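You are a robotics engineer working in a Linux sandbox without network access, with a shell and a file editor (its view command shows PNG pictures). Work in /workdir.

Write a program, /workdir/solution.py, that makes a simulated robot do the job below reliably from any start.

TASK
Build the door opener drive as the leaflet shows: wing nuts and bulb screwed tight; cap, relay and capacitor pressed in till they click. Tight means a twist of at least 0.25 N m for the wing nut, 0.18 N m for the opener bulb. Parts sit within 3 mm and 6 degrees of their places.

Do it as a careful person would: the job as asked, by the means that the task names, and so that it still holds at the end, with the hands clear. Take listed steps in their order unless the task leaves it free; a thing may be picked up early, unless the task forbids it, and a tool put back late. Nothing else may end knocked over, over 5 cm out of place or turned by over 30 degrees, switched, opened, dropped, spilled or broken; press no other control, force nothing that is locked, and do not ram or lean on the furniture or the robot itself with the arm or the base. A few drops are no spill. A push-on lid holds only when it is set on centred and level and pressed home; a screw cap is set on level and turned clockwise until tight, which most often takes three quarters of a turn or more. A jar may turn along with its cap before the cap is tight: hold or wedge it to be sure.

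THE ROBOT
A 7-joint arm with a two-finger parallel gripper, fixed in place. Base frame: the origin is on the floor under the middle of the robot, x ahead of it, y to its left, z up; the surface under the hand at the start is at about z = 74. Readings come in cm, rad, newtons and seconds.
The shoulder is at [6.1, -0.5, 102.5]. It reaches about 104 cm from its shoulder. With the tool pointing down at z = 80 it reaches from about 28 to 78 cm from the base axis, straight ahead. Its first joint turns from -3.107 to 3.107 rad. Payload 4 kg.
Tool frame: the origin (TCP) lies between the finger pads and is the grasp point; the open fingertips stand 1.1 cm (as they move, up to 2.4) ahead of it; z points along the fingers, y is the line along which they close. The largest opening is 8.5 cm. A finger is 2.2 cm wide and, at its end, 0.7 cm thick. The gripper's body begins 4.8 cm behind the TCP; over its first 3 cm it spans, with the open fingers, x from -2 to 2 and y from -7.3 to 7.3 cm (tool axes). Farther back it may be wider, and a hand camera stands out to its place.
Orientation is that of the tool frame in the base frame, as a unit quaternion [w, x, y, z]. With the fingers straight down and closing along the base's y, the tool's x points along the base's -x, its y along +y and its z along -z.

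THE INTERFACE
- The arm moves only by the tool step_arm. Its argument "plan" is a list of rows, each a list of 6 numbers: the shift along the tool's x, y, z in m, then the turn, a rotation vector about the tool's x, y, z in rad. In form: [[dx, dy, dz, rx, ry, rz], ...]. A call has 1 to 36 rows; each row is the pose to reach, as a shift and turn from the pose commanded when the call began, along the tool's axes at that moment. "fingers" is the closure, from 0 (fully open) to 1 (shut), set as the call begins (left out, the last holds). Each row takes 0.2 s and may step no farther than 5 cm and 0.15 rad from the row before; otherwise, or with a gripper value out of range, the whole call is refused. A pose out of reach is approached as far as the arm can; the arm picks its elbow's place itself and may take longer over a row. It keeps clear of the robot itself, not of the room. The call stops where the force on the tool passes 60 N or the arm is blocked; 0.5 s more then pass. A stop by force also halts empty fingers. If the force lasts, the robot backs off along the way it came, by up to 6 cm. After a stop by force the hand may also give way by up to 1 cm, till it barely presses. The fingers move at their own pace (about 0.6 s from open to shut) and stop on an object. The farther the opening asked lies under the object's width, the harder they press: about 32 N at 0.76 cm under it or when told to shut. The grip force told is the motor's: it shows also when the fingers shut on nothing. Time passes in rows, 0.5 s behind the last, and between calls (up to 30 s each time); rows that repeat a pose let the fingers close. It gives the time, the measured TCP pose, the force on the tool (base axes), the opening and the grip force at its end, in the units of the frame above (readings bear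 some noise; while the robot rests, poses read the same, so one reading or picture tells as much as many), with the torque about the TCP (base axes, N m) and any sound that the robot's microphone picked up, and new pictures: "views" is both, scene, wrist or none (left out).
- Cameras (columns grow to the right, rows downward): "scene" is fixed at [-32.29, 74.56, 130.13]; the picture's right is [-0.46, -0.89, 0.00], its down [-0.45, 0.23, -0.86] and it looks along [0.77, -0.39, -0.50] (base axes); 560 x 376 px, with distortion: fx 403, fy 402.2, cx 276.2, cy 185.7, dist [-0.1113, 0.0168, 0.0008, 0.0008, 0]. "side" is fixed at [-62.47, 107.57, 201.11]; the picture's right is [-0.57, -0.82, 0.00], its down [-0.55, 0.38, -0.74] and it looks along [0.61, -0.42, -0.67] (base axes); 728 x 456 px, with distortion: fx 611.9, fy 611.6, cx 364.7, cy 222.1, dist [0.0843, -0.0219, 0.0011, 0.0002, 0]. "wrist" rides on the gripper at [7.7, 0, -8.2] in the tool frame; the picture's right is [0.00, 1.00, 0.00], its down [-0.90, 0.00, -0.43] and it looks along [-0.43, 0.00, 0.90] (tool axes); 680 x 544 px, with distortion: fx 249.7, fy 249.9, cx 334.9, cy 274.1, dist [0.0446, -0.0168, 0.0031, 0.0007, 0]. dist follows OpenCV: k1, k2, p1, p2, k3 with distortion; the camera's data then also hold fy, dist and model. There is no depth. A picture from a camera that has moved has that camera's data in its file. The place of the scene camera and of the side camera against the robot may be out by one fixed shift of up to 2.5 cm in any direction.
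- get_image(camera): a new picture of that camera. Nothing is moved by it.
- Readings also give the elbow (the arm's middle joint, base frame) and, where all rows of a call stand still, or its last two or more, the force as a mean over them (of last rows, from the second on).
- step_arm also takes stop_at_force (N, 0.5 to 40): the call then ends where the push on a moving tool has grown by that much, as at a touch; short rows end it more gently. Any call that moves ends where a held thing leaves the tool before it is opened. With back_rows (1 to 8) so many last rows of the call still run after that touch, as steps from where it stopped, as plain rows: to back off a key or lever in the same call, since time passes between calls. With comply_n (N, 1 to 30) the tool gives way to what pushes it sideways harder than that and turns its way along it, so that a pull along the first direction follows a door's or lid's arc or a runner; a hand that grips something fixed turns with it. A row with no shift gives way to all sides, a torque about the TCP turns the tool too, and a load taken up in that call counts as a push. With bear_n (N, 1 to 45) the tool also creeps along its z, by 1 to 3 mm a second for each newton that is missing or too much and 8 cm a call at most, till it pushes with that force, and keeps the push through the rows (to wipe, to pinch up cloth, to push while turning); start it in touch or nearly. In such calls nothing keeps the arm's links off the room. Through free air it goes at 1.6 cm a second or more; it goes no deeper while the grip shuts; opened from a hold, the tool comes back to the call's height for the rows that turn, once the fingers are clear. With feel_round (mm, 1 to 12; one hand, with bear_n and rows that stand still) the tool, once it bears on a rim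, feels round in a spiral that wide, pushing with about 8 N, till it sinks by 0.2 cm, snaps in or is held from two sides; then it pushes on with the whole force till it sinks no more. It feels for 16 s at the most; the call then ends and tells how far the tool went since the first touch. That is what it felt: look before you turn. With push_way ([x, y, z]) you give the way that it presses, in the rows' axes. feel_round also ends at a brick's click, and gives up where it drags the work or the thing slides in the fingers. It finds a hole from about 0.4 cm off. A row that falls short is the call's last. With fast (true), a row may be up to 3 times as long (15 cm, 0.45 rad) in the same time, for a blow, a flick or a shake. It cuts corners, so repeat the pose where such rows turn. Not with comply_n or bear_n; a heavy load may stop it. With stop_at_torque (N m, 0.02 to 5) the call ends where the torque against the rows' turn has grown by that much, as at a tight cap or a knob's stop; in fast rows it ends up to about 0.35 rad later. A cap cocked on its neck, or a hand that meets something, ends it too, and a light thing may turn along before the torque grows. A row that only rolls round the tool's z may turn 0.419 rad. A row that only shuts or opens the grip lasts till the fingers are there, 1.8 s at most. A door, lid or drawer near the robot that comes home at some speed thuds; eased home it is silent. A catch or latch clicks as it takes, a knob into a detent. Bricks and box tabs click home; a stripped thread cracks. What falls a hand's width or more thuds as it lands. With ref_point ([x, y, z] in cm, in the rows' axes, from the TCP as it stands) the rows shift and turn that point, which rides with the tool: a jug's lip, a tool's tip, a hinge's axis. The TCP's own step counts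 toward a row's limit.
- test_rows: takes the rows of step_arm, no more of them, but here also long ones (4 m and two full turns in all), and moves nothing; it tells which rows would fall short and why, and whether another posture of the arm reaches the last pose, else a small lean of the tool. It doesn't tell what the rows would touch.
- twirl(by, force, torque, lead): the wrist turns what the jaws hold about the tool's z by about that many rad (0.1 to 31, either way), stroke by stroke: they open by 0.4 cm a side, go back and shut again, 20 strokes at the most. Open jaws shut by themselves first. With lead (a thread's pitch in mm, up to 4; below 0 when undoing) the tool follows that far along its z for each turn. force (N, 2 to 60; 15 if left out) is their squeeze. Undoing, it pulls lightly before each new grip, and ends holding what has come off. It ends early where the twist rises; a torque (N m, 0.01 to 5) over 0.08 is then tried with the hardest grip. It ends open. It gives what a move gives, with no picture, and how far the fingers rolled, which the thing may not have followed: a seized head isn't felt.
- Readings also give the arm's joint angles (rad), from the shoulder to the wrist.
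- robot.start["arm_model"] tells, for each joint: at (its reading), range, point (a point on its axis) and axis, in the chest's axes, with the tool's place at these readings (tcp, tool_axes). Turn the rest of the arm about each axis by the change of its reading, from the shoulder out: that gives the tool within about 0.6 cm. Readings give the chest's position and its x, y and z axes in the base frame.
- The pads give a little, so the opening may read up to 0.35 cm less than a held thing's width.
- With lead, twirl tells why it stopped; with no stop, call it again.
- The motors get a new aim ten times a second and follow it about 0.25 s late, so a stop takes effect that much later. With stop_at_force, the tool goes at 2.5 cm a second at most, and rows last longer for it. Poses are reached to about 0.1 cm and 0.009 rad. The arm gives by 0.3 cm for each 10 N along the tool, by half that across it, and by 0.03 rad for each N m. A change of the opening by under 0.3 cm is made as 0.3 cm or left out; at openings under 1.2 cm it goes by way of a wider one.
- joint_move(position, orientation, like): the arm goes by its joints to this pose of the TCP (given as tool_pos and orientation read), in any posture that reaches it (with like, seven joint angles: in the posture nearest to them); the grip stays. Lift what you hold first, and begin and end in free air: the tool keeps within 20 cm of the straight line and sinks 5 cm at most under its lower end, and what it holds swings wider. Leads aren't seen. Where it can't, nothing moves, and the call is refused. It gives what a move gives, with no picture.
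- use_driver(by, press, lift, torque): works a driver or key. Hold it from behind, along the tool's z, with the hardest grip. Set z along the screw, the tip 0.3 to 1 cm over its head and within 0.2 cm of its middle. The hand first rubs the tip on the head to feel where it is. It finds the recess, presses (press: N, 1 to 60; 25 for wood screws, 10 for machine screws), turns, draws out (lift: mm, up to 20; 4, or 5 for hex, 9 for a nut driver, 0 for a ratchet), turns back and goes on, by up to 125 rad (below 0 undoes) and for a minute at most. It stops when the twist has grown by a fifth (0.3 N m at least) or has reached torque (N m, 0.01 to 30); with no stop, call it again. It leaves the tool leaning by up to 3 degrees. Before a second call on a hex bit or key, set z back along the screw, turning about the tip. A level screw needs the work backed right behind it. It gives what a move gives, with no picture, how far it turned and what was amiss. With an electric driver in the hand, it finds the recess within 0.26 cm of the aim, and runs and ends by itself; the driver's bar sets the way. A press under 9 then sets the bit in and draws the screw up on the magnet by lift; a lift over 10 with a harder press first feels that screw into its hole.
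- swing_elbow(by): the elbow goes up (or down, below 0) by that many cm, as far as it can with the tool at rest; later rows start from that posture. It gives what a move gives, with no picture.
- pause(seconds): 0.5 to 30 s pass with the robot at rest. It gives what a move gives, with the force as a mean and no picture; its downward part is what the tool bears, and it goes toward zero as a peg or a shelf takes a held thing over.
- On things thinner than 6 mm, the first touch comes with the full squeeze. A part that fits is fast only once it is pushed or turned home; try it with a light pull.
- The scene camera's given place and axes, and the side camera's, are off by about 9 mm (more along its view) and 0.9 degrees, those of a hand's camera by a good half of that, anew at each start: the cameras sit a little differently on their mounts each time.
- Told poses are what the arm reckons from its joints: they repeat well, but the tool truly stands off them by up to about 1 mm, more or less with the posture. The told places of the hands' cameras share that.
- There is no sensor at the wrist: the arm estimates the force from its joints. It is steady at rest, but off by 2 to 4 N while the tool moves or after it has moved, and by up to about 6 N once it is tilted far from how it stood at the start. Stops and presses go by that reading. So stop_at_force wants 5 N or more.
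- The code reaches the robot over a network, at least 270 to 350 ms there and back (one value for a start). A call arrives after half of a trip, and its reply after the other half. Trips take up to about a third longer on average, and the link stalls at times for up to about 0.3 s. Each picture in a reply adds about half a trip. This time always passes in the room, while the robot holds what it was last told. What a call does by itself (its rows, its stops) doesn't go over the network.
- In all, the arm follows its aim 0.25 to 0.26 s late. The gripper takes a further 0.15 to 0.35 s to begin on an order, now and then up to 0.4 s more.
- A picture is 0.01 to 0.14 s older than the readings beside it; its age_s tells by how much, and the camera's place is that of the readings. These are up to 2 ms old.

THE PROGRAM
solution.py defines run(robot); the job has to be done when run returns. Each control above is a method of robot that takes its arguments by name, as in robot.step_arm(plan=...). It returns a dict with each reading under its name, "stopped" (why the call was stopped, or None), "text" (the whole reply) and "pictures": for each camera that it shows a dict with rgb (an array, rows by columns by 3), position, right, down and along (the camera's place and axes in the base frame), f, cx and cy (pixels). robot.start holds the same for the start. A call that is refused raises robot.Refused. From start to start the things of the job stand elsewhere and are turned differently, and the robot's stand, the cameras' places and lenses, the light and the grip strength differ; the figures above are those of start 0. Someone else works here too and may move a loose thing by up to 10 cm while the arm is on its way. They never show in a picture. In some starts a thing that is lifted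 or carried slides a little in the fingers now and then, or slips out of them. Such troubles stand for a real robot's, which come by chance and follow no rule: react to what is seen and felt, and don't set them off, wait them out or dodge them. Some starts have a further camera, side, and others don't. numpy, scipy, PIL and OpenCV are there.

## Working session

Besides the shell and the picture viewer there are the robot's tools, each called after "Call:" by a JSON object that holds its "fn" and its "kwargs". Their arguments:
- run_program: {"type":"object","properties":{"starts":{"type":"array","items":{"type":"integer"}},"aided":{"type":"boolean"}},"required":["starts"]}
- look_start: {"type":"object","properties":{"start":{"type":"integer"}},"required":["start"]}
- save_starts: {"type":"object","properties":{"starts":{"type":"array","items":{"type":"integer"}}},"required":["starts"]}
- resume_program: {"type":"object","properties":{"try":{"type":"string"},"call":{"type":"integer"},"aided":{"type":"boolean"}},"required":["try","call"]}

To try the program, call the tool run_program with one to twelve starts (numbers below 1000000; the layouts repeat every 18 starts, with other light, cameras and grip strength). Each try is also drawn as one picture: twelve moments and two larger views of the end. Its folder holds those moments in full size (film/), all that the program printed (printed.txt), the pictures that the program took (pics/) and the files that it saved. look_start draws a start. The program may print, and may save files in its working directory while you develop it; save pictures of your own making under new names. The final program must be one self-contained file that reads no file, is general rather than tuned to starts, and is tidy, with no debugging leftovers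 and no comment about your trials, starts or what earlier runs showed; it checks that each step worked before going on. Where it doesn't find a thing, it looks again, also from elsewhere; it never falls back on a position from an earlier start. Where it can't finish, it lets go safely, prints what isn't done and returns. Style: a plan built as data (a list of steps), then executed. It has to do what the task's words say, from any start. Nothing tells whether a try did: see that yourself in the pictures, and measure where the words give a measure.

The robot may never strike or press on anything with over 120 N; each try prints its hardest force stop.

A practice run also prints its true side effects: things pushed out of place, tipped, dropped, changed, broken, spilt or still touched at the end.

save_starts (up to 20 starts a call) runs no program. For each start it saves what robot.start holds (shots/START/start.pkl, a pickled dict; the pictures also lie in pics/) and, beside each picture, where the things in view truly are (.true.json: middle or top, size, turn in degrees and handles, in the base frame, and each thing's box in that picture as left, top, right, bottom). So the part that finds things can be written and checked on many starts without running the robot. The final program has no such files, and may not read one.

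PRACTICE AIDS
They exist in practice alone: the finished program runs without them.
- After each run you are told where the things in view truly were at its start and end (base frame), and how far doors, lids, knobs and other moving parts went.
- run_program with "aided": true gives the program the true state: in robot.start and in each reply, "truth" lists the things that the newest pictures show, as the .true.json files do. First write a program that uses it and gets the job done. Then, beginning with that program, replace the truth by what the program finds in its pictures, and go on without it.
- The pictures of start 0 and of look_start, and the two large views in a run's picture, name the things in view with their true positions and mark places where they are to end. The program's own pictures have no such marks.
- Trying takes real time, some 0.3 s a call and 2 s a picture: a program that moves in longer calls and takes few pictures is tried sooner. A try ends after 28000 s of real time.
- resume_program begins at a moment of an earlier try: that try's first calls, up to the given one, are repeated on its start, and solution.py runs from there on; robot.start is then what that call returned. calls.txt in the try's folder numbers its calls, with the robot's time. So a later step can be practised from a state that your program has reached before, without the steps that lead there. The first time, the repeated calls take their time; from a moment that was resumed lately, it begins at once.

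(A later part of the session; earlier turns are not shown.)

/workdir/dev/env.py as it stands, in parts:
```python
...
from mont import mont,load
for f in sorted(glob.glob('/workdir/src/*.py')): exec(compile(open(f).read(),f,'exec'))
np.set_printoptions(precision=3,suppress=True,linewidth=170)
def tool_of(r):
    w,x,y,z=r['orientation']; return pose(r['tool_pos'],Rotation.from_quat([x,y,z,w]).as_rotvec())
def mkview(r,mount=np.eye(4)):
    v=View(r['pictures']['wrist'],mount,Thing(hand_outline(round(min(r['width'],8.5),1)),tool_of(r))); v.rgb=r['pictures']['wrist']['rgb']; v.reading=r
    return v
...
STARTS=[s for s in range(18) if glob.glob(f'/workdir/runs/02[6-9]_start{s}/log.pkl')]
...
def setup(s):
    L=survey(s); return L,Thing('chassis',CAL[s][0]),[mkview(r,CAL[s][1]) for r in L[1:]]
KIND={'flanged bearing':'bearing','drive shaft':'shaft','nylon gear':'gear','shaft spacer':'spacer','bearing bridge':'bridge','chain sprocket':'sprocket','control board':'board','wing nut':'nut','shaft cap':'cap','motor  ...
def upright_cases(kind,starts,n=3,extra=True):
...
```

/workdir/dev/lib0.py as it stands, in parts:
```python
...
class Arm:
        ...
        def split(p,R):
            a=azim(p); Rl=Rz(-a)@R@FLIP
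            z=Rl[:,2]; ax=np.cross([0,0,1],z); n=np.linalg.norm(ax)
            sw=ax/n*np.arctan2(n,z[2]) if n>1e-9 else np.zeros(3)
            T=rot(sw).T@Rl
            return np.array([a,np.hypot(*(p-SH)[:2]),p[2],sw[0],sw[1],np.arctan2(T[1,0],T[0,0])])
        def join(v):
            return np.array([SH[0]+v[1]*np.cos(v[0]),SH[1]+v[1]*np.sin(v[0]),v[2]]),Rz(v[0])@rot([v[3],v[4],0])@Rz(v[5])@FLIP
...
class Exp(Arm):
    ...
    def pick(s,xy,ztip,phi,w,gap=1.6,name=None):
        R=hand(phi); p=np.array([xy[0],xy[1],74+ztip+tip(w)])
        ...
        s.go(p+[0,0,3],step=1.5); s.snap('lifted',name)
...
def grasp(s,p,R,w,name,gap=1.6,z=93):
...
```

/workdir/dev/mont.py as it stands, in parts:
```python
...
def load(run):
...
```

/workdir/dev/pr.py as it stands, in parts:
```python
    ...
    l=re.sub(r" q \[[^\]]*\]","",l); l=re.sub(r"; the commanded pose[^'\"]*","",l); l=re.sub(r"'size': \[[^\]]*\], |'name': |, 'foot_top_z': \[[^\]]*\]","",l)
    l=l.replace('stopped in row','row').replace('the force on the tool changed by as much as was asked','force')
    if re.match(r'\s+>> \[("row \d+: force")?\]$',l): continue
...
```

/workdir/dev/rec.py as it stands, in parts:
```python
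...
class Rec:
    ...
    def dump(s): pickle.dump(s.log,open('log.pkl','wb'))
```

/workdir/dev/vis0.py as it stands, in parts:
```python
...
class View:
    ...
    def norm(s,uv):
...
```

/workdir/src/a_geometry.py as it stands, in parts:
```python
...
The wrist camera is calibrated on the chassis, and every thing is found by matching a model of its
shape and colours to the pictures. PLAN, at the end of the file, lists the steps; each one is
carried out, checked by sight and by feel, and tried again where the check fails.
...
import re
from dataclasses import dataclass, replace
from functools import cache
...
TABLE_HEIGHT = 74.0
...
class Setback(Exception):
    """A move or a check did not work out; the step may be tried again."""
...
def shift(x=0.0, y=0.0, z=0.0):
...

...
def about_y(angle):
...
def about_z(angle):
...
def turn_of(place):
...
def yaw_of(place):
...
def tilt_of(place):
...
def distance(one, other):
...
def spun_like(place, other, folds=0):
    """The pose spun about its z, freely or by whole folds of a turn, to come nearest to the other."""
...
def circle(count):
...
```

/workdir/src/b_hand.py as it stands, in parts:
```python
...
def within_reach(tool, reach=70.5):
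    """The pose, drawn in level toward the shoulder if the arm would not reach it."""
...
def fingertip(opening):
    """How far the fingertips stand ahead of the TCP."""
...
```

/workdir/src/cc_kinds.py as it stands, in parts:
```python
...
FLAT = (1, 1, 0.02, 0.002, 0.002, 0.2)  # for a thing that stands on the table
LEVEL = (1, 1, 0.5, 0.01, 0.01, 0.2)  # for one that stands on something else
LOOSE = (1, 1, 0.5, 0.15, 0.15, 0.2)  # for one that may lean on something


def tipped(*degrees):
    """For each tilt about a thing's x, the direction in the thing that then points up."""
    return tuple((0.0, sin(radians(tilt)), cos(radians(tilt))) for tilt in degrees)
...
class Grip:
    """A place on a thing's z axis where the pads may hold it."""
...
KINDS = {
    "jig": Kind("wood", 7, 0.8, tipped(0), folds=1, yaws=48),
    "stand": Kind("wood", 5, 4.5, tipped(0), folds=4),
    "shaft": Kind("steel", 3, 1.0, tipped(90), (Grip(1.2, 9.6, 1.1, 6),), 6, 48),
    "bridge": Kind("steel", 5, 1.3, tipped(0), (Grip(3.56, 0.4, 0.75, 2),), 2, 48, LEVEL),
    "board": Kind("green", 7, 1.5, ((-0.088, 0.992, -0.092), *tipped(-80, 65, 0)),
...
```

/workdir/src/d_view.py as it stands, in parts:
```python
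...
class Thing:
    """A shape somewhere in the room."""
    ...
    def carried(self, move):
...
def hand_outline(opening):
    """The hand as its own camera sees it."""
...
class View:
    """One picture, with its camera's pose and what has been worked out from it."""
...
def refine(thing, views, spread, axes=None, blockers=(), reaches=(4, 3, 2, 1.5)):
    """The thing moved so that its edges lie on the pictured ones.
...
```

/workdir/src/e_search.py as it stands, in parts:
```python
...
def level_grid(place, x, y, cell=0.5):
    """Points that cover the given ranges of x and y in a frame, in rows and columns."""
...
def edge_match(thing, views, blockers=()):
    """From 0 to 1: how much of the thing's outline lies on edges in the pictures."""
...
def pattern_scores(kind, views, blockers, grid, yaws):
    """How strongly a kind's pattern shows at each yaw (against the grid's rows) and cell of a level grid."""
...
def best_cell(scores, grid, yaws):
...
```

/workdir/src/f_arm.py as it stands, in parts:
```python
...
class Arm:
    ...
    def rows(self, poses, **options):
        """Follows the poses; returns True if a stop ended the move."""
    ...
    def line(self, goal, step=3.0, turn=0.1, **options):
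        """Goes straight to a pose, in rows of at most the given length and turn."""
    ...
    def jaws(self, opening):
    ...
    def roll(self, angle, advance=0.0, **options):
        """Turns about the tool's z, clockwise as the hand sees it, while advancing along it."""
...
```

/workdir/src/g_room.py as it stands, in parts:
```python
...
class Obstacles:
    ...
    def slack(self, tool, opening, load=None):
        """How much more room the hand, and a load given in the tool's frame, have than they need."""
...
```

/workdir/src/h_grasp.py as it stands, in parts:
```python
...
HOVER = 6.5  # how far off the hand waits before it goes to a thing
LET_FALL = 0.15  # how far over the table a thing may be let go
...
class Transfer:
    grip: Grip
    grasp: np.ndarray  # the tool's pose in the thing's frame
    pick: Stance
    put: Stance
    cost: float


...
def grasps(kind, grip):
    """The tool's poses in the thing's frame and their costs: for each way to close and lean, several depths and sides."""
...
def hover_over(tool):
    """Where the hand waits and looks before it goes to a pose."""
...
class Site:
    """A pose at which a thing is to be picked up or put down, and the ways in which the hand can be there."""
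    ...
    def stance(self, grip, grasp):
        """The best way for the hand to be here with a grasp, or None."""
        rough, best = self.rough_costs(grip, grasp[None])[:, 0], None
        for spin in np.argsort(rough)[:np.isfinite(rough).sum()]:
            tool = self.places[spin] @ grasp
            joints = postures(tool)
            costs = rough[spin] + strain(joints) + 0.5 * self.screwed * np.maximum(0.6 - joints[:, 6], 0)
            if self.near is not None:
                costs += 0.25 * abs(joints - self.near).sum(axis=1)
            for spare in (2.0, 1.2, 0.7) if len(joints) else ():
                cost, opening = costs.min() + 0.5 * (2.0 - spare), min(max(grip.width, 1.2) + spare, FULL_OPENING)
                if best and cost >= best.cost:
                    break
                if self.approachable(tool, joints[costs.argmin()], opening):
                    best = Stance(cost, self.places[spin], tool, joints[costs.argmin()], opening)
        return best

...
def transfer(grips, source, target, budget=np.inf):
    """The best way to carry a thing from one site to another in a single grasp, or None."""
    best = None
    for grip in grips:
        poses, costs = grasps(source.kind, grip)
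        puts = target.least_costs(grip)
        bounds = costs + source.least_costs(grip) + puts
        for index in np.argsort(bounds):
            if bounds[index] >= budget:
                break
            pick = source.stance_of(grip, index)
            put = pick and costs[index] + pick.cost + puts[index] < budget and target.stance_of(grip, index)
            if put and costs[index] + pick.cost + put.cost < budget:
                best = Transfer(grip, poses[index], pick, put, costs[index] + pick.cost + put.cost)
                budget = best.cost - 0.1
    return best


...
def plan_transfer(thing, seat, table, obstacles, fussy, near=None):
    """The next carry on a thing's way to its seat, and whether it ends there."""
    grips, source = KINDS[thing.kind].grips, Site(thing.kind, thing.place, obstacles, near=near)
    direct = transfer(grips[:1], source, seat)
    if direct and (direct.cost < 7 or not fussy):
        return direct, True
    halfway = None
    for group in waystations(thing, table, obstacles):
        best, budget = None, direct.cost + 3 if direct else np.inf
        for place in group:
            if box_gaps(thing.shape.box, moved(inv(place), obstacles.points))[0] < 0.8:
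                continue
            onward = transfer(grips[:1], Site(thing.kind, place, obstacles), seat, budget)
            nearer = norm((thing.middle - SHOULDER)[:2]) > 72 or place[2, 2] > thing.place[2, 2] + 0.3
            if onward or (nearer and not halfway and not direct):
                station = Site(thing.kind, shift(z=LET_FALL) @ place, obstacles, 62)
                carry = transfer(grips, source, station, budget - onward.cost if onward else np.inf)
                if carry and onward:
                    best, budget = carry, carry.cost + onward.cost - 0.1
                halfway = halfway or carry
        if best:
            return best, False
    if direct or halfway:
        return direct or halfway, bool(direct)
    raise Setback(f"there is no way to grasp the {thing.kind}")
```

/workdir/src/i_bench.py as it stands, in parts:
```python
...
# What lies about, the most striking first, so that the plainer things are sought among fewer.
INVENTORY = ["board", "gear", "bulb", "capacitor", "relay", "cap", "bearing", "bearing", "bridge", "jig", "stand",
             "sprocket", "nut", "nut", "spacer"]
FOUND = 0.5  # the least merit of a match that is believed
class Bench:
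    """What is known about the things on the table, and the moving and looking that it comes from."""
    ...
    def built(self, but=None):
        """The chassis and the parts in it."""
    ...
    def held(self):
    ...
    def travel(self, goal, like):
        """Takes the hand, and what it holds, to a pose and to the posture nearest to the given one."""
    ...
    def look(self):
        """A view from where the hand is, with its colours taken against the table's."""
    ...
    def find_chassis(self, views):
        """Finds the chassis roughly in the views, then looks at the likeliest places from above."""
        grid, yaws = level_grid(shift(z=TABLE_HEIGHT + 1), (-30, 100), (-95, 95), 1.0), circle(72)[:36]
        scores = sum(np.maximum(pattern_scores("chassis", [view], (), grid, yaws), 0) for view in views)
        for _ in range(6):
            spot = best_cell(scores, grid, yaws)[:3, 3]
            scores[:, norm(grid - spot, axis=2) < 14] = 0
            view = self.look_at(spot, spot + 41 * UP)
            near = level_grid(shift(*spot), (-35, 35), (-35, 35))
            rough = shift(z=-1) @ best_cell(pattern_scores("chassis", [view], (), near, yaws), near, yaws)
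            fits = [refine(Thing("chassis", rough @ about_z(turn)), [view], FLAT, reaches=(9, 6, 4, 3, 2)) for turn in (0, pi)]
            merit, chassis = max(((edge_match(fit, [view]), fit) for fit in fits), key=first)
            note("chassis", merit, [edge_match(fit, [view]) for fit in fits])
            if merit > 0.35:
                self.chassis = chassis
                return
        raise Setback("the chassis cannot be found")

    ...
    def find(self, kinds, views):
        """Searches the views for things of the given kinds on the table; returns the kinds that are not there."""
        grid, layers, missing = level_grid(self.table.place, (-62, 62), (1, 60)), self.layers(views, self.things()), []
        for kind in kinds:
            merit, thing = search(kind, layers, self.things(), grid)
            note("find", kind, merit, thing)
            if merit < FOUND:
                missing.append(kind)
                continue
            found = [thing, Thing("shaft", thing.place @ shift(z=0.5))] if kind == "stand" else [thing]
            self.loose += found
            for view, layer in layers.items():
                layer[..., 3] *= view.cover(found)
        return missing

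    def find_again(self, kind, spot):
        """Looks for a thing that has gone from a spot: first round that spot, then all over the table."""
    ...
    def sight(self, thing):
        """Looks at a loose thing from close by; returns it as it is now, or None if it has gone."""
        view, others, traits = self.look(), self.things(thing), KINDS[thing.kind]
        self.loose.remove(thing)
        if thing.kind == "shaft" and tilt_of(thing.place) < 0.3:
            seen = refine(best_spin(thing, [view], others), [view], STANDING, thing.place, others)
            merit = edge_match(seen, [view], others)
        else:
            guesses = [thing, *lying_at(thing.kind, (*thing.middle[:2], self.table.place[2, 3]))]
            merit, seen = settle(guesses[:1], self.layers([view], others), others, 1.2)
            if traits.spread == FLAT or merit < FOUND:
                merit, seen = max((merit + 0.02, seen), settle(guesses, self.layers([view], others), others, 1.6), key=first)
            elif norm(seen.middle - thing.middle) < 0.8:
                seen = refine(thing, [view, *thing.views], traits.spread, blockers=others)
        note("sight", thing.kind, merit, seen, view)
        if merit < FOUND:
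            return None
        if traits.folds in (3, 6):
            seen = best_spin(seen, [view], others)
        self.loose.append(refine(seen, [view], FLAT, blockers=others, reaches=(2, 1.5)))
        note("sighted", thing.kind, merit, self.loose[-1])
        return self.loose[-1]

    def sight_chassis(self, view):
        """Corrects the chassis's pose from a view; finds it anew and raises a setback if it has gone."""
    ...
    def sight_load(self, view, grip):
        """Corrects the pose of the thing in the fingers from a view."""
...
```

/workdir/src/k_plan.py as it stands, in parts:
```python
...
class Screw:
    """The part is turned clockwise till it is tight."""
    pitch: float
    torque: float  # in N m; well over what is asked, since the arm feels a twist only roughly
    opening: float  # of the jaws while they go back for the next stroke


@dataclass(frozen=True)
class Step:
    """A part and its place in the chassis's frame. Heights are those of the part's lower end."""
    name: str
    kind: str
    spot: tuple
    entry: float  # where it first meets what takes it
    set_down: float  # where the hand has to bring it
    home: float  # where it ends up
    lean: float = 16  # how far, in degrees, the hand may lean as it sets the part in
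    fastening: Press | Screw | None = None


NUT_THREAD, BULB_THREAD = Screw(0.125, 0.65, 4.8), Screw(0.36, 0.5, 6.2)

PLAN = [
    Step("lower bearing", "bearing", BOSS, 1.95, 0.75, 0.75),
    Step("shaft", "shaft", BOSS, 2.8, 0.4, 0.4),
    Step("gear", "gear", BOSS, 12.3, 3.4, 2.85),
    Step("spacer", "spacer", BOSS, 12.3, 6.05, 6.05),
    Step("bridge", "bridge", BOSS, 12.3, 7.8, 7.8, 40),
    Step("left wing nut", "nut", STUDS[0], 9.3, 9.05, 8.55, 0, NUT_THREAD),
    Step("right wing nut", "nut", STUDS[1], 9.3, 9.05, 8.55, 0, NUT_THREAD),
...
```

```bash
cd /workdir; cat > src/l_builder.py <<'E'


# ---------------------------------------------------------------------------------------- building

TOUCH = 8  # N; a rise in force that tells of contact
ATTEMPTS = 8


class Builder:
    """Carries out the steps of the plan."""

    def __init__(self, robot):
        self.arm = Arm(robot)
        self.bench = Bench(self.arm)
        self.grip = None  # by which the load is held
        self.last_seen = None  # where the part in work was last known to be

    # Getting a part into the fingers.

    def seat(self, step, obstacles):
        return Site(step.kind, self.bench.chassis.place @ shift(*step.spot, step.set_down), obstacles,
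                    step.lean + 40 * obstacles.leeway, step.entry - step.set_down + 2.5, step.screwed)

    def plan(self, part, step, fussy, near=None):
        """The next carry for a part; the hand may brush against other things where there is no other way."""
        for leeway in (0.0, 0.25, 0.5):
            obstacles = self.bench.obstacles(part, leeway)
            carry = plan_transfer(part, self.seat(step, obstacles), self.bench.table, obstacles, fussy, near)
            if carry:
                return carry
        raise Setback(f"there is no way to grasp the {part.kind}")

    def close_on(self, stance, grip):
        """Goes to a thing from the waiting pose and grips it."""
        arm = self.arm
        if arm.line(stance.tool, 0.5, stop_at_force=TOUCH + 2) and distance(arm.tool, stance.tool) > 0.35:
            raise Setback("the fingers met something on their way")
        arm.jaws(0)
        note("width", arm.opening, grip.width, distance(arm.tool, stance.tool))
        if abs(arm.opening - grip.width) > 0.35:
            raise Setback(f"the fingers closed to {arm.opening:.2f} cm instead of {grip.width:.2f} cm")
        self.grip = grip

    def take(self, part, step, fussy):
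        """Picks a part up; returns the carry that the grasp was chosen for."""
        arm, bench = self.arm, self.bench
        carry = self.plan(part, step, fussy)
        for _ in range(3):
            arm.jaws(carry.pick.opening)
            bench.travel(hover_over(carry.pick.tool), carry.pick.joints)
            self.last_seen = part.middle
            part = bench.sight(part)
            carry = self.plan(part, step, fussy, arm.joints)
            if abs(carry.pick.joints - arm.joints).max() < 0.7 and distance(hover_over(carry.pick.tool), arm.tool) < 3:
                break
        note("carry", carry)
        arm.jaws(carry.pick.opening)
        bench.travel(hover_over(carry.pick.tool), carry.pick.joints)
        self.close_on(carry.pick, carry.grip)
        bench.loose.remove(part)
        bench.load = Thing(part.kind, inv(arm.tool) @ carry.pick.place)
        arm.line(within_reach(shift(z=6) @ arm.tool, 72), 1.2)
        self.check_hold()
        return carry

    def check_hold(self):
        self.last_seen = self.bench.held()[0].middle
        if self.arm.opening < max(self.grip.width - 0.6, 0.2):
            raise Setback(f"the {self.bench.load.kind} has slipped out of the fingers")

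    def let_go(self, opening, way_out):
        """Opens the fingers and draws the hand away; returns the thing as it was left."""
        thing, self.bench.load = self.bench.held()[0], None
        self.arm.jaws(opening)
        self.arm.line(way_out, 1.2)
        return thing

    def put_down(self, stance):
        """Sets the load down on the table; returns it."""
        self.bench.travel(within_reach(shift(z=4) @ stance.tool, 72), stance.joints)
        self.check_hold()
        self.arm.line(stance.tool, 0.25, stop_at_force=TOUCH)
        thing = self.let_go(stance.opening, hover_over(self.arm.tool))
        self.bench.loose.append(Thing(thing.kind, shift(z=-LET_FALL) @ stance.place))
        return self.bench.loose[-1]

    def fetch(self, step):
        """Gets the step's part into the fingers the way that it is fitted, if need be by way of the table."""
        parts = [thing for thing in self.bench.loose if thing.kind == step.kind]
        part = min(parts, key=lambda thing: norm(thing.middle - SHOULDER), default=None)
        part = part or self.bench.find_again(step.kind, self.last_seen)
        for carries in range(5):
            carry = self.take(part, step, fussy=not carries)
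            if carry.to_seat:
                return
            part = self.put_down(carry.put)
        raise Setback(f"the {step.kind} cannot be brought into the right grasp")

    # Setting it in.

    def aim(self, step):
        """Brings the load over its seat and measures both; returns the hand's stance at the seat."""
        bench = self.bench
        for _ in range(3):
            stances = (self.seat(step, bench.obstacles(leeway=leeway)).stance(self.grip, inv(bench.load.place))
                       for leeway in (0.05, 0.25, 0.5))
            stance = next(filter(None, stances), None)
            if not stance:
                raise Setback(f"the {step.kind} cannot be set in as it is held")
            above = shift(z=step.entry - step.set_down + 1.8) @ stance.tool
            bench.travel(above, stance.joints)
            self.check_hold()
            view = bench.look()
            bench.sight_load(view, self.grip)
            bench.sight_chassis(view)
            place = spun_like(bench.chassis.place @ shift(*step.spot, step.set_down), stance.place, step.folds)
            stance = replace(stance, place=place, tool=place @ inv(bench.load.place))
            if norm((stance.tool - above)[:2, 3]) < 0.5:
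                break
        return stance

    def lower(self, tool, height, force=TOUCH):
        """Goes down under a pose till it meets something or is just past a height; returns how far short it is."""
        self.arm.line(shift(z=height - 0.3 - tool[2, 3]) @ tool, 0.2, stop_at_force=force)
        note("lowered", self.arm.tool[2, 3] - height, self.arm.stopped, self.arm.reading["contact_force"], self.arm.clicks)
        return self.arm.tool[2, 3] - height

    def set_in(self, step):
        """Lowers the load into its seat, feeling for the way where it gets stuck."""
        arm = self.arm
        stance = self.aim(step)
        depth, height = step.entry - step.set_down, stance.tool[2, 3]
        above = shift(z=depth + 0.6) @ stance.tool
        arm.line(above, 0.7)
        short = self.lower(above, height)
        for _ in range(2):
            if short > 0.35:
                arm.rows([arm.tool] * 4, bear_n=10, feel_round=4)
                note("felt", arm.tool[2, 3] - height, (arm.tool - above)[:2, 3], arm.stopped)
                short = self.lower(arm.tool, height)
        if short > 0.35:
            arm.line(shift(z=1.2) @ above, 0.7)
            raise Setback(f"the {step.kind} does not go into its seat")
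        return stance

    def leave(self, step, opening):
        """Lets go of a part in its seat and rises to look at it."""
        thing = self.let_go(opening, shift(z=HOVER) @ self.arm.tool)
        self.bench.fitted[step] = Thing(step.kind, spun_like(shift(*step.spot, step.home), inv(self.bench.chassis.place) @ thing.place))

    # Fastening it.

    def stand_over(self, step, grip, grasp):
        """Brings the upright hand over a part in its seat; returns the stance at it."""
        bench = self.bench
        place = bench.chassis.place @ bench.fitted[step].place
        site = Site(step.kind, place, bench.obstacles(step, 0.1), 3, HOVER, grip.sides == 24, self.arm.joints)
        stance = site.stance(grip, grasp)
        if not stance:
            raise Setback(f"there is no room for the hand at the {step.name}")
        self.arm.jaws(stance.opening if grip.width else 0)
        bench.travel(shift(z=4) @ stance.tool, stance.joints)
        return stance

    def press(self, step):
        """Pushes a part in with the shut fingertips till it clicks."""
        top = SHAPES[step.kind].box[0, 1, 2]
        stance = self.stand_over(step, Grip(0, top, 0), shift(z=top + fingertip(0)) @ about_y(pi))
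        self.arm.line(shift(z=1.5) @ stance.tool, 1)
        self.lower(stance.tool, stance.tool[2, 3] - 1.0, 32)
        self.arm.line(shift(z=HOVER) @ stance.tool, 1.2)
        self.arm.jaws(3)

    def regrip(self, step):
        """Grips a part in its seat from straight above."""
        grip = KINDS[step.kind].grips[0]
        stance = self.stand_over(step, grip, shift(z=grip.height - grip.depth + fingertip(grip.width)) @ about_y(pi))
        self.close_on(stance, grip)
        self.bench.load = Thing(step.kind, inv(self.arm.tool) @ stance.place)

    def twist(self):
        """The torque that the hand feels against turning clockwise."""
        return self.arm.reading["torque"][2]

    def screw(self, step):
        """Turns the part in the fingers clockwise, half a turn at a time, till it is tight."""
        arm, thread = self.arm, step.fastening
        for _ in range(thread.most_strokes):
            if arm.joints[6] < -1.5:
                arm.jaws(thread.opening)
                arm.roll(-pi)
                arm.jaws(0)
                self.check_hold()
            angle, idle = min(pi, arm.joints[6] + 2.85), self.twist()
            stopped = arm.roll(angle, thread.pitch * angle / 2 / pi, stop_at_torque=0.75 * thread.torque)
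            note("stroke", angle, idle, self.twist(), arm.stopped, arm.opening, arm.reading["contact_force"], arm.tool[2, 3])
            for _ in range(12 * stopped):
                arm.roll(0.035)
                note("snug", self.twist() - idle, arm.opening)
                if self.twist() - idle > thread.torque:
                    return
        raise Setback(f"the {step.name} does not get tight")

    def fasten(self, step, stance):
        arm, clicks = self.arm, self.clicks_before
        if step.screwed:
            if tilt_of(arm.tool) < pi - 0.1:
                self.leave(step, stance.opening)
                self.bench.fitted[step] = self.bench.fitted[step].carried(shift(z=step.set_down - step.home))
                self.bench.sight_fitted(step)
                self.regrip(step)
            self.screw(step)
            self.leave(step, step.fastening.opening)
            return
        if step.fastening and arm.clicks == clicks:
            self.lower(arm.tool, arm.tool[2, 3] - 0.8, step.fastening.held)
        self.leave(step, stance.opening)
        if step.fastening and arm.clicks == clicks:
            self.press(step)
            if arm.clicks == clicks:
                raise Setback(f"the {step.name} has not clicked")

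    def recover(self):
        """Frees the hand after a setback; a part that is still in the fingers stays there."""
        arm, bench = self.arm, self.bench
        arm.rows([arm.tool] * 3)
        if bench.load:
            with suppress(Setback):
                return self.check_hold()
        bench.load = None
        arm.jaws(max(arm.opening + 1.2, 3))
        if bench.obstacles().slack(arm.tool, arm.opening) < 2:
            arm.line(hover_over(arm.tool), 1.2)

    def carry_out(self, step):
        """Does one step of the plan and checks it, trying again after a setback."""
        for attempt in range(ATTEMPTS):
            try:
                if not self.bench.load:
                    self.fetch(step)
                self.clicks_before = self.arm.clicks
                self.fasten(step, self.set_in(step))
                self.bench.sight_fitted(step)
                return
            except Setback as setback:
                print(f"{step.name}: {setback}")
                note("setback", attempt)
                self.recover()
        raise Setback(f"the {step.name} could not be fitted")


def run(robot):
    builder, steps_left = Builder(robot), list(PLAN)
    try:
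        builder.bench.survey()
        while steps_left:
            note("step", steps_left[0].name)
            builder.carry_out(steps_left[0])
            print(f"{steps_left.pop(0).name}: done")
    except Setback as setback:
        print(f"Stopped, since {setback}. Not done: {', '.join(step.name for step in steps_left)}.")
E
rm src/j_builder.py
cat >> src/i_bench.py <<'E'

    def sight_fitted(self, step):
        """Measures a part in its seat; returns how far it stands over where it should end up."""
        view = self.look()
        self.sight_chassis(view)
        thing, others = self.fitted[step].carried(self.chassis.place), self.built(step)
        rises = np.arange(-0.3, step.entry - self.fitted[step].place[2, 3] + 0.3, 0.1)
        thing = max((thing.carried(shift(z=rise)) for rise in rises), key=lambda guess: edge_match(guess, [view], others))
        thing = refine(thing, [view], SEATED, blockers=others, reaches=(2, 1.5, 1.5))
        self.fitted[step] = thing.carried(inv(self.chassis.place))
        note("fitted", step, edge_match(thing, [view], others), thing, view, self.fitted[step].place[:3, 3] - (*step.spot, step.home))
        return self.fitted[step].place[2, 3] - step.home
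E
python - <<'E'
p='/workdir/src/i_bench.py'; s=open(p).read()
s=s.replace('''        if merit < FOUND:
            return None
''','''        if merit < FOUND:
            raise Setback(f"the {thing.kind} is no longer where it was")
''').replace("returns it as it is now, or None if it has gone.","returns it as it is now.")
open(p,'w').write(s)
p='/workdir/src/cc_kinds.py'; s=open(p).read()
s=s.replace('''may lean on something
''','''may lean on something
STANDING = (0.15, 0.15, 0.05, 0.02, 0.02, 0.1)  # for one that stands in a hole, about its foot
SEATED = (0.08, 0.08, 0.3, 0.02, 0.02, 0.1)  # for one that has been set in
IN_HAND = (0.15, 0.03, 0.1, 0.01, 0.06, 0.02)  # for one in the fingers, in the tool's axes
''')
open(p,'w').write(s)
p='/workdir/src/a_geometry.py'; s=open(p).read()
s=s.replace("from dataclasses","from contextlib import suppress\nfrom dataclasses")
open(p,'w').write(s)
p='/workdir/src/h_grasp.py'; s=open(p).read()
s=s.replace('''    grip: Grip
    grasp: np.ndarray  # the tool's pose in the thing's frame
    pick: Stance
    put: Stance
    cost: float
''','''    """A thing's way from one site to another in a single grasp."""
    grip: Grip
    pick: Stance
    put: Stance
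    cost: float
    to_seat: bool
''').replace("Transfer(grip, poses[index], pick, put, costs[index] + pick.cost + put.cost)","Transfer(grip, pick, put, costs[index] + pick.cost + put.cost, target.rise is not None)")
s=s.replace("poses, costs = grasps(source.kind, grip)\n        puts = target.least_costs(grip)","costs, puts = grasps(source.kind, grip)[1], target.least_costs(grip)")
s=s.replace("return direct, True","return direct").replace("return best, False","return best").replace('''    if direct or halfway:
        return direct or halfway, bool(direct)
    raise Setback(f"there is no way to grasp the {thing.kind}")
''','''    return direct or halfway
''').replace("The next carry on a thing's way to its seat, and whether it ends there.","The next carry on a thing's way to its seat, or None. A fussy plan avoids an awkward direct one.")
open(p,'w').write(s)
p='/workdir/src/k_plan.py'; s=open(p).read()
s=s.replace('''    opening: float  # of the jaws while they go back for the next stroke
''','''    opening: float  # of the jaws while they go back for the next stroke
    most_strokes: int
''').replace("Screw(0.125, 0.65, 4.8), Screw(0.36, 0.5, 6.2)","Screw(0.125, 0.65, 4.8, 15), Screw(0.36, 0.5, 6.2, 12)")
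s=s.replace('''    fastening: Press | Screw | None = None
''','''    fastening: Press | Screw | None = None

    @property
    def screwed(self):
        return isinstance(self.fastening, Screw)

    @property
    def folds(self):
        """In how many ways of facing the part goes in; 0 for any."""
        return 0 if self.screwed else KINDS[self.kind].folds
''').replace("12.3, 3.4, 2.85","12.3, 3.7, 2.85")
open(p,'w').write(s)
E
cat > dev/live.py <<'E'
import glob,os,pickle,time,sys,traceback
for f in sorted(glob.glob('/workdir/src/*.py')): exec(compile(open(f).read(),f,'exec'))
np.set_printoptions(precision=2,suppress=True,linewidth=200)
KIND={'flanged bearing':'bearing','drive shaft':'shaft','nylon gear':'gear','shaft spacer':'spacer','bearing bridge':'bridge','chain sprocket':'sprocket','control board':'board','wing nut':'nut','shaft cap':'cap','motor capacitor':'capacitor','motor relay':'relay','opener bulb':'bulb'}
LOG=open('log.txt','w'); EVENTS=[]; STATE={}
class Rec:
    def __init__(s,robot): s.r=robot; s.start=robot.start; s.Refused=robot.Refused; s.log=[robot.start]; s.n=0; s.last=robot.start
    def __getattr__(s,name):
        f=getattr(s.r,name)
        def call(**kw):
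            try: out=f(**kw)
            except s.Refused as e:
                note('REFUSED',name,str(e)[:160]); raise
            s.n+=1; s.last=out
            for l in out['text'].split('\n'):
                if l.startswith('heard'): note('  >>',l)
            if out.get('stopped') and 'as was asked' not in out['stopped'] and 'amount asked' not in out['stopped']: note('  >>',out['stopped'][:150])
            if out.get('pictures'): s.log.append(out)
            return out
        return call
def fmt(x):
    if isinstance(x,(float,np.floating)): return f'{x:.2f}'
    if isinstance(x,Thing):
        t=f'<{x.middle} tilt{np.degrees(tilt_of(x.place)):.1f} yaw{np.degrees(yaw_of(x.place)):.0f}'
        c=[k for k in REC.log[-1].get('truth',[]) if KIND.get(k['name'],k['name'])==x.kind]
        if c:
            k=min(c,key=lambda k:norm(x.middle-k['centre'])); t+=f" err{x.middle-k['centre']} t{k['tilt']} y{k['yaw']}"
        return t+'>'
    if isinstance(x,View): return f'pic{len(REC.log)-1}'
    if isinstance(x,Step): return x.name
    if isinstance(x,Transfer):
        ln=lambda t:round(np.degrees(np.arccos(np.clip(-t.tool[2,2],-1,1))))
        return f'w{x.grip.width} {ln(x.pick)}>{ln(x.put)} c{x.cost:.1f} open{x.pick.opening:.1f}/{x.put.opening:.1f} seat={x.to_seat}'
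    if isinstance(x,np.ndarray) and x.shape==(4,4): return f'{x[:3,3]} {np.degrees(turn_of(x)).round(1)}'
    if isinstance(x,str): return x[:150] if not x.startswith(('the force on the tool changed','the torque grew')) else 'STOP'
    if isinstance(x,list) and x and isinstance(x[0],(float,np.floating)): return str(np.array(x))
    return str(x)
def note(*a):
    LOG.write(f'{REC.n:4d} {REC.last["clock"]:6.0f} '+' '.join(map(fmt,a))+'\n'); LOG.flush()
    b=STATE.get('b')
    if b and a[0] in('sight','sighted','load','fitted','step','setback','find','chassis'):
        B=b.bench; tup=lambda t:t and (t.kind,t.place)
        EVENTS.append(dict(tag=a[0],n=REC.n,pic=len(REC.log)-1,things=[tup(x) for x in a if isinstance(x,Thing)],text=' '.join(map(fmt,a)),
            mount=B.mount,table=tup(B.table),chassis=tup(B.chassis),loose=[tup(t) for t in B.loose],fitted={PLAN.index(k):tup(v) for k,v in B.fitted.items()},load=tup(B.load),grip=b.grip and b.grip.width))
_init=Builder.__init__
def init(s,robot): _init(s,robot); STATE['b']=s
Builder.__init__=init
_print=print
def print(*a): note('PRINT',*a); (_print(*a) if not str(a[0]).endswith(': done') else 0)
_run=run
def restore(b,path,n):
    e=[e for e in pickle.load(open(path+'/events.pkl','rb')) if e['n']<=n][-1]; B=b.bench; th=lambda t:t and Thing(*t)
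    B.mount=e['mount']; B.table=th(e['table']); B.chassis=th(e['chassis']); B.loose=[th(t) for t in e['loose']]; B.fitted={PLAN[k]:th(v) for k,v in e['fitted'].items()}
    return len(e['fitted'])
def run(robot):
    global REC,PLAN
    REC=Rec(robot); t0=time.time()
    try:
        if RESUME:
            def survey(s): pass
            b=Builder(REC) if robot.start.get('pictures',{}).get('wrist') else None
            if not b:
                REC.start=REC.step_arm(plan=[[0]*6],views='wrist'); b=Builder(REC)
            k=restore(b,*RESUME)
            for st in PLAN[k:STOP]: note('step',st.name); b.carry_out(st)
        else: _run(REC)
    except Exception: note(traceback.format_exc()[-140:]); _print(traceback.format_exc()[-900:])
    finally:
        for r in REC.log:
            for p in r.get('pictures',{}).values():
                if 'rgb' in p and not isinstance(p['rgb'],bytes): p['rgb']=cv2.imencode('.jpg',p['rgb'],[1,97,cv2.IMWRITE_JPEG_SAMPLING_FACTOR,cv2.IMWRITE_JPEG_SAMPLING_FACTOR_444])[1].tobytes()
        pickle.dump(REC.log,open('log.pkl','wb')); pickle.dump(EVENTS,open('events.pkl','wb'))
        _print('calls',REC.n,'pics',len(REC.log),'clock',REC.last['clock'],'real',round(time.time()-t0))
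E
cat > solution.py <<'E'
RESUME=None; STOP=None
exec(open('/workdir/dev/live.py').read())
E
sed -i 's/^for f in sorted(glob.glob(.\/workdir\/src/note=lambda *a:0\n&/' dev/env.py; df -h /workdir | tail -1; du -sh runs
cat > /tmp/c.py <<'E'
exec(open('/workdir/dev/env.py').read())
grid, yaws = level_grid(shift(z=TABLE_HEIGHT + 1), (-30, 100), (-95, 95), 1.0), circle(72)[:36]
for s in STARTS:
    L,ch,V=setup(s); t0=time.time(); hand=Thing(hand_outline(8.5),tool_of(L[0]))
    views=[View(p,hand=hand) for p in L[0]['pictures'].values()]
    each=[np.maximum(pattern_scores("chassis", [view], (), grid, yaws), 0) for view in views]; scores=sum(each); out=[]
    for k in range(3):
        spot = best_cell(scores, grid, yaws)[:3, 3]; out.append(f'{scores.max():.2f}@{norm((spot-ch.place[:3,3])[:2]):.0f}')
        scores[:, norm(grid - spot, axis=2) < 14] = 0
    view=mkview(L[1]); spot=ch.place[:3,3]+(3,-2,1)
    near = level_grid(shift(*spot), (-35, 35), (-35, 35))
    rough = shift(z=-1) @ best_cell(pattern_scores("chassis", [view], (), near, yaws), near, yaws)
    fits = [refine(Thing("chassis", rough @ about_z(turn)), [view], FLAT, reaches=(9, 6, 4, 3, 2)) for turn in (0, pi)]
    print(s,len(views),out,[(round(edge_match(f,[view]),2),(inv(ch.place)@f.place)[:2,3].round(1).tolist(),round(np.degrees(yaw_of(inv(ch.place)@f.place)))) for f in fits],round(time.time()-t0,1))
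E
python /tmp/c.py
```

```text
/dev/vda        252G  2.8G   79G   4% /
1.3G	runs
0 3 ['3.09@2', '1.80@36', '1.40@30'] [(np.float64(0.51), [-0.6, -0.1], -180), (np.float64(0.79), [-0.6, -0.1], 0)] 1.4
1 3 ['2.76@2', '1.56@30', '1.30@26'] [(np.float64(0.4), [0.1, 0.1], 180), (np.float64(0.64), [0.0, 0.1], -1)] 1.5
2 3 ['3.15@1', '1.61@29', '1.38@36'] [(np.float64(0.4), [0.2, -0.4], -180), (np.float64(0.64), [0.2, -0.4], 0)] 1.4
3 3 ['2.22@4', '1.48@33', '1.36@35'] [(np.float64(0.46), [-0.8, -0.3], -180), (np.float64(0.72), [-0.8, -0.3], 0)] 1.4
4 3 ['3.49@1', '1.95@36', '1.38@43'] [(np.float64(0.52), [0.8, 0.8], -179), (np.float64(0.8), [0.8, 0.8], 0)] 1.3
5 3 ['2.92@1', '1.70@31', '1.33@38'] [(np.float64(0.51), [0.4, 0.1], -180), (np.float64(0.78), [0.4, 0.1], 0)] 1.4
6 3 ['2.58@2', '1.35@35', '1.23@35'] [(np.float64(0.35), [-0.9, -0.2], -180), (np.float64(0.32), [-0.5, -0.1], 0)] 1.4
7 3 ['2.66@1', '1.66@29', '1.42@28'] [(np.float64(0.35), [-0.4, -0.1], -180), (np.float64(0.57), [-0.3, -0.1], 1)] 1.4
8 3 ['2.91@1', '2.02@29', '1.30@38'] [(np.float64(0.36), [0.1, 0.3], -180), (np.float64(0.55), [-0.1, 0.3], 0)] 1.4
9 3 ['2.21@3', '1.28@50', '1.15@37'] [(np.float64(0.43), [0.0, -0.7], -179), (np.float64(0.7), [0.0, -0.6], 1)] 1.4
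10 3 ['2.80@2', '1.49@34', '1.27@29'] [(np.float64(0.35), [-0.7, -0.6], -180), (np.float64(0.5), [-0.9, -0.6], 0)] 1.5
11 3 ['3.03@1', '1.64@30', '1.21@29'] [(np.float64(0.46), [-0.0, -0.0], -180), (np.float64(0.7), [-0.1, -0.0], 0)] 1.5
13 3 ['2.87@2', '1.53@31', '1.17@47'] [(np.float64(0.39), [0.1, 0.4], -180), (np.float64(0.61), [-0.0, 0.4], 0)] 1.4
14 3 ['2.70@0', '1.68@27', '1.39@31'] [(np.float64(0.32), [0.1, -0.4], -180), (np.float64(0.54), [0.2, -0.3], 0)] 1.4
15 3 ['3.64@2', '1.92@35', '1.30@12'] [(np.float64(0.51), [-0.6, -0.4], 179), (np.float64(0.79), [-0.6, -0.4], -1)] 1.5
17 3 ['2.81@2', '1.62@31', '1.33@31'] [(np.float64(0.4), [-0.0, 0.4], 180), (np.float64(0.66), [0.0, 0.4], 0)] 1.4
```

```bash
cd /workdir; python - <<'E'
s=open('/tmp/c.py').read()
s=s.replace("[view], FLAT, reaches","[view], (1,1,1,0.02,0.02,0.2), reaches").replace("round(edge_match(f,[view]),2)","float(round(edge_match(f,[view]),2))").replace("(inv(ch.place)@f.place)[:2,3].round(1).tolist()","(inv(ch.place)@f.place)[:3,3].round(1).tolist()")
open('/tmp/c.py','w').write(s)
E
python /tmp/c.py | cut -d']' -f2-
```

```text
 [(0.52, [-0.6, -0.1, 0.1], -180), (0.79, [-0.6, -0.1, 0.1], 0)] 1.5
 [(0.52, [0.0, -0.0, 0.5], 180), (0.78, [-0.0, -0.0, 0.5], 0)] 1.4
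 [(0.47, [0.2, -0.3, -0.4], -180), (0.72, [0.2, -0.3, -0.4], 0)] 1.5
 [(0.47, [-0.8, -0.3, -0.1], -180), (0.72, [-0.8, -0.3, -0.1], 0)] 1.5
 [(0.53, [0.8, 0.8, -0.1], -180), (0.81, [0.8, 0.8, -0.1], 0)] 1.5
 [(0.51, [0.4, 0.1, -0.0], -180), (0.78, [0.4, 0.1, -0.0], 0)] 1.4
 [(0.55, [-0.4, 0.1, -0.9], -180), (0.81, [-0.4, 0.1, -1.0], 0)] 1.4
 [(0.5, [-0.2, 0.0, -0.5], -179), (0.76, [-0.2, 0.0, -0.6], 1)] 1.4
 [(0.52, [-0.1, 0.2, 0.6], -180), (0.77, [-0.1, 0.2, 0.6], 0)] 1.3
 [(0.46, [0.1, -0.6, -0.3], -179), (0.75, [0.0, -0.6, -0.3], 1)] 1.4
 [(0.5, [-1.0, -0.8, 0.7], -180), (0.74, [-1.0, -0.8, 0.7], 0)] 1.4
 [(0.53, [-0.1, -0.1, 0.4], -179), (0.8, [-0.1, -0.1, 0.4], 1)] 1.4
 [(0.53, [-0.1, 0.3, 0.5], -180), (0.79, [-0.1, 0.3, 0.5], 0)] 1.4
 [(0.49, [0.2, -0.2, -0.6], -180), (0.73, [0.2, -0.2, -0.6], 0)] 1.3
 [(0.52, [-0.6, -0.4, -0.1], 179), (0.8, [-0.6, -0.4, -0.1], -1)] 1.4
 [(0.53, [0.0, 0.5, -0.5], 180), (0.8, [0.0, 0.5, -0.5], 0)] 1.5
```

```bash
cd /workdir; python - <<'E'
p='/workdir/src/i_bench.py'; s=open(p).read()
s=s.replace('''            fits = [refine(Thing("chassis", rough @ about_z(turn)), [view], FLAT, reaches=(9, 6, 4, 3, 2)) for turn in (0, pi)]
''','''            fits = [refine(Thing("chassis", rough @ about_z(turn)), [view], UNSURE, reaches=(9, 6, 4, 3, 2))
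                    for turn in (0, pi)]
''').replace('''            if merit > 0.35:
                self.chassis = chassis
''','''            if merit > FOUND:
                self.chassis = Thing("chassis", shift(*chassis.place[:2, 3], TABLE_HEIGHT) @ about_z(yaw_of(chassis.place)))
''')
open(p,'w').write(s)
p='/workdir/src/cc_kinds.py'; s=open(p).read()
s=s.replace('''STANDING = ''','''UNSURE = (1, 1, 1, 0.02, 0.02, 0.2)  # for one that is seen before the camera is calibrated
STANDING = ''')
open(p,'w').write(s)
E
```

```text
(no output)
```

Call:
{"fn": "run_program", "kwargs": {"starts": [5], "aided": true}}

```text
start 5: the program ran to its end; ended at 999 s after 433 calls; force stops 0; side effects: none; picture: runs/028_start5/film.png
truly, at the start (base frame, cm): flanged bearing middle [22.7, 43.0, 75.0], turned 102.0 degrees; flanged bearing middle [43.1, 60.5, 75.0], turned -41.0 degrees; drive shaft middle [37.8, 59.0, 80.4], turned -45.0 degrees; nylon gear middle [28.7, 51.8, 75.6], turned 19.0 degrees; shaft spacer middle [13.2, 63.2, 74.6], turned 59.0 degrees; bearing bridge middle [24.4, 63.3, 75.3], turned 45.0 degrees; chain sprocket middle [63.9, 39.8, 74.8], turned 45.0 degrees; control board middle [73.3, 10.0, 74.8], turned -6.0 degrees; wing nut middle [48.7, 9.3, 75.0], turned 137.0 degrees; wing nut middle [37.7, 18.6, 75.0], turned 130.0 degrees; shaft cap middle [57.2, -2.8, 74.8], turned 69.0 degrees; motor capacitor middle [62.1, 4.1, 75.7], turned -97.0 degrees; motor relay middle [79.3, -2.5, 75.5], turned -159.0 degrees; opener bulb middle [85.3, 26.9, 75.9], turned 171.0 degrees
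truly, at the end (base frame, cm): flanged bearing middle [45.8, 33.7, 75.8], turned 126.0 degrees; flanged bearing middle [45.8, 33.8, 82.4], turned -54.0 degrees; drive shaft middle [45.8, 33.7, 80.4], turned 75.0 degrees; nylon gear middle [45.8, 33.7, 78.5], turned -44.0 degrees; shaft spacer middle [45.8, 33.7, 80.7], turned 76.0 degrees; bearing bridge middle [45.7, 33.7, 82.2], turned -45.0 degrees; chain sprocket middle [45.8, 33.8, 84.3], turned 75.0 degrees; control board middle [52.7, 38.6, 77.9], turned -45.0 degrees; wing nut middle [49.9, 29.6, 83.6], turned -142.0 degrees; wing nut middle [41.7, 37.8, 83.6], turned 59.0 degrees; shaft cap middle [45.8, 33.7, 86.0], turned -145.0 degrees; motor capacitor middle [52.5, 22.2, 77.5], turned -30.0 degrees; motor relay middle [35.4, 38.5, 76.5], turned -134.0 degrees; opener bulb middle [59.6, 28.8, 79.4], turned -71.0 degrees; opener chassis middle [48.1, 33.9, 78.6], turned -45.0 degrees; leaflet middle [66.0, 65.1, 87.3], turned -59.0 degrees
calls 431 pics 56 clock 999.0 real 588
```

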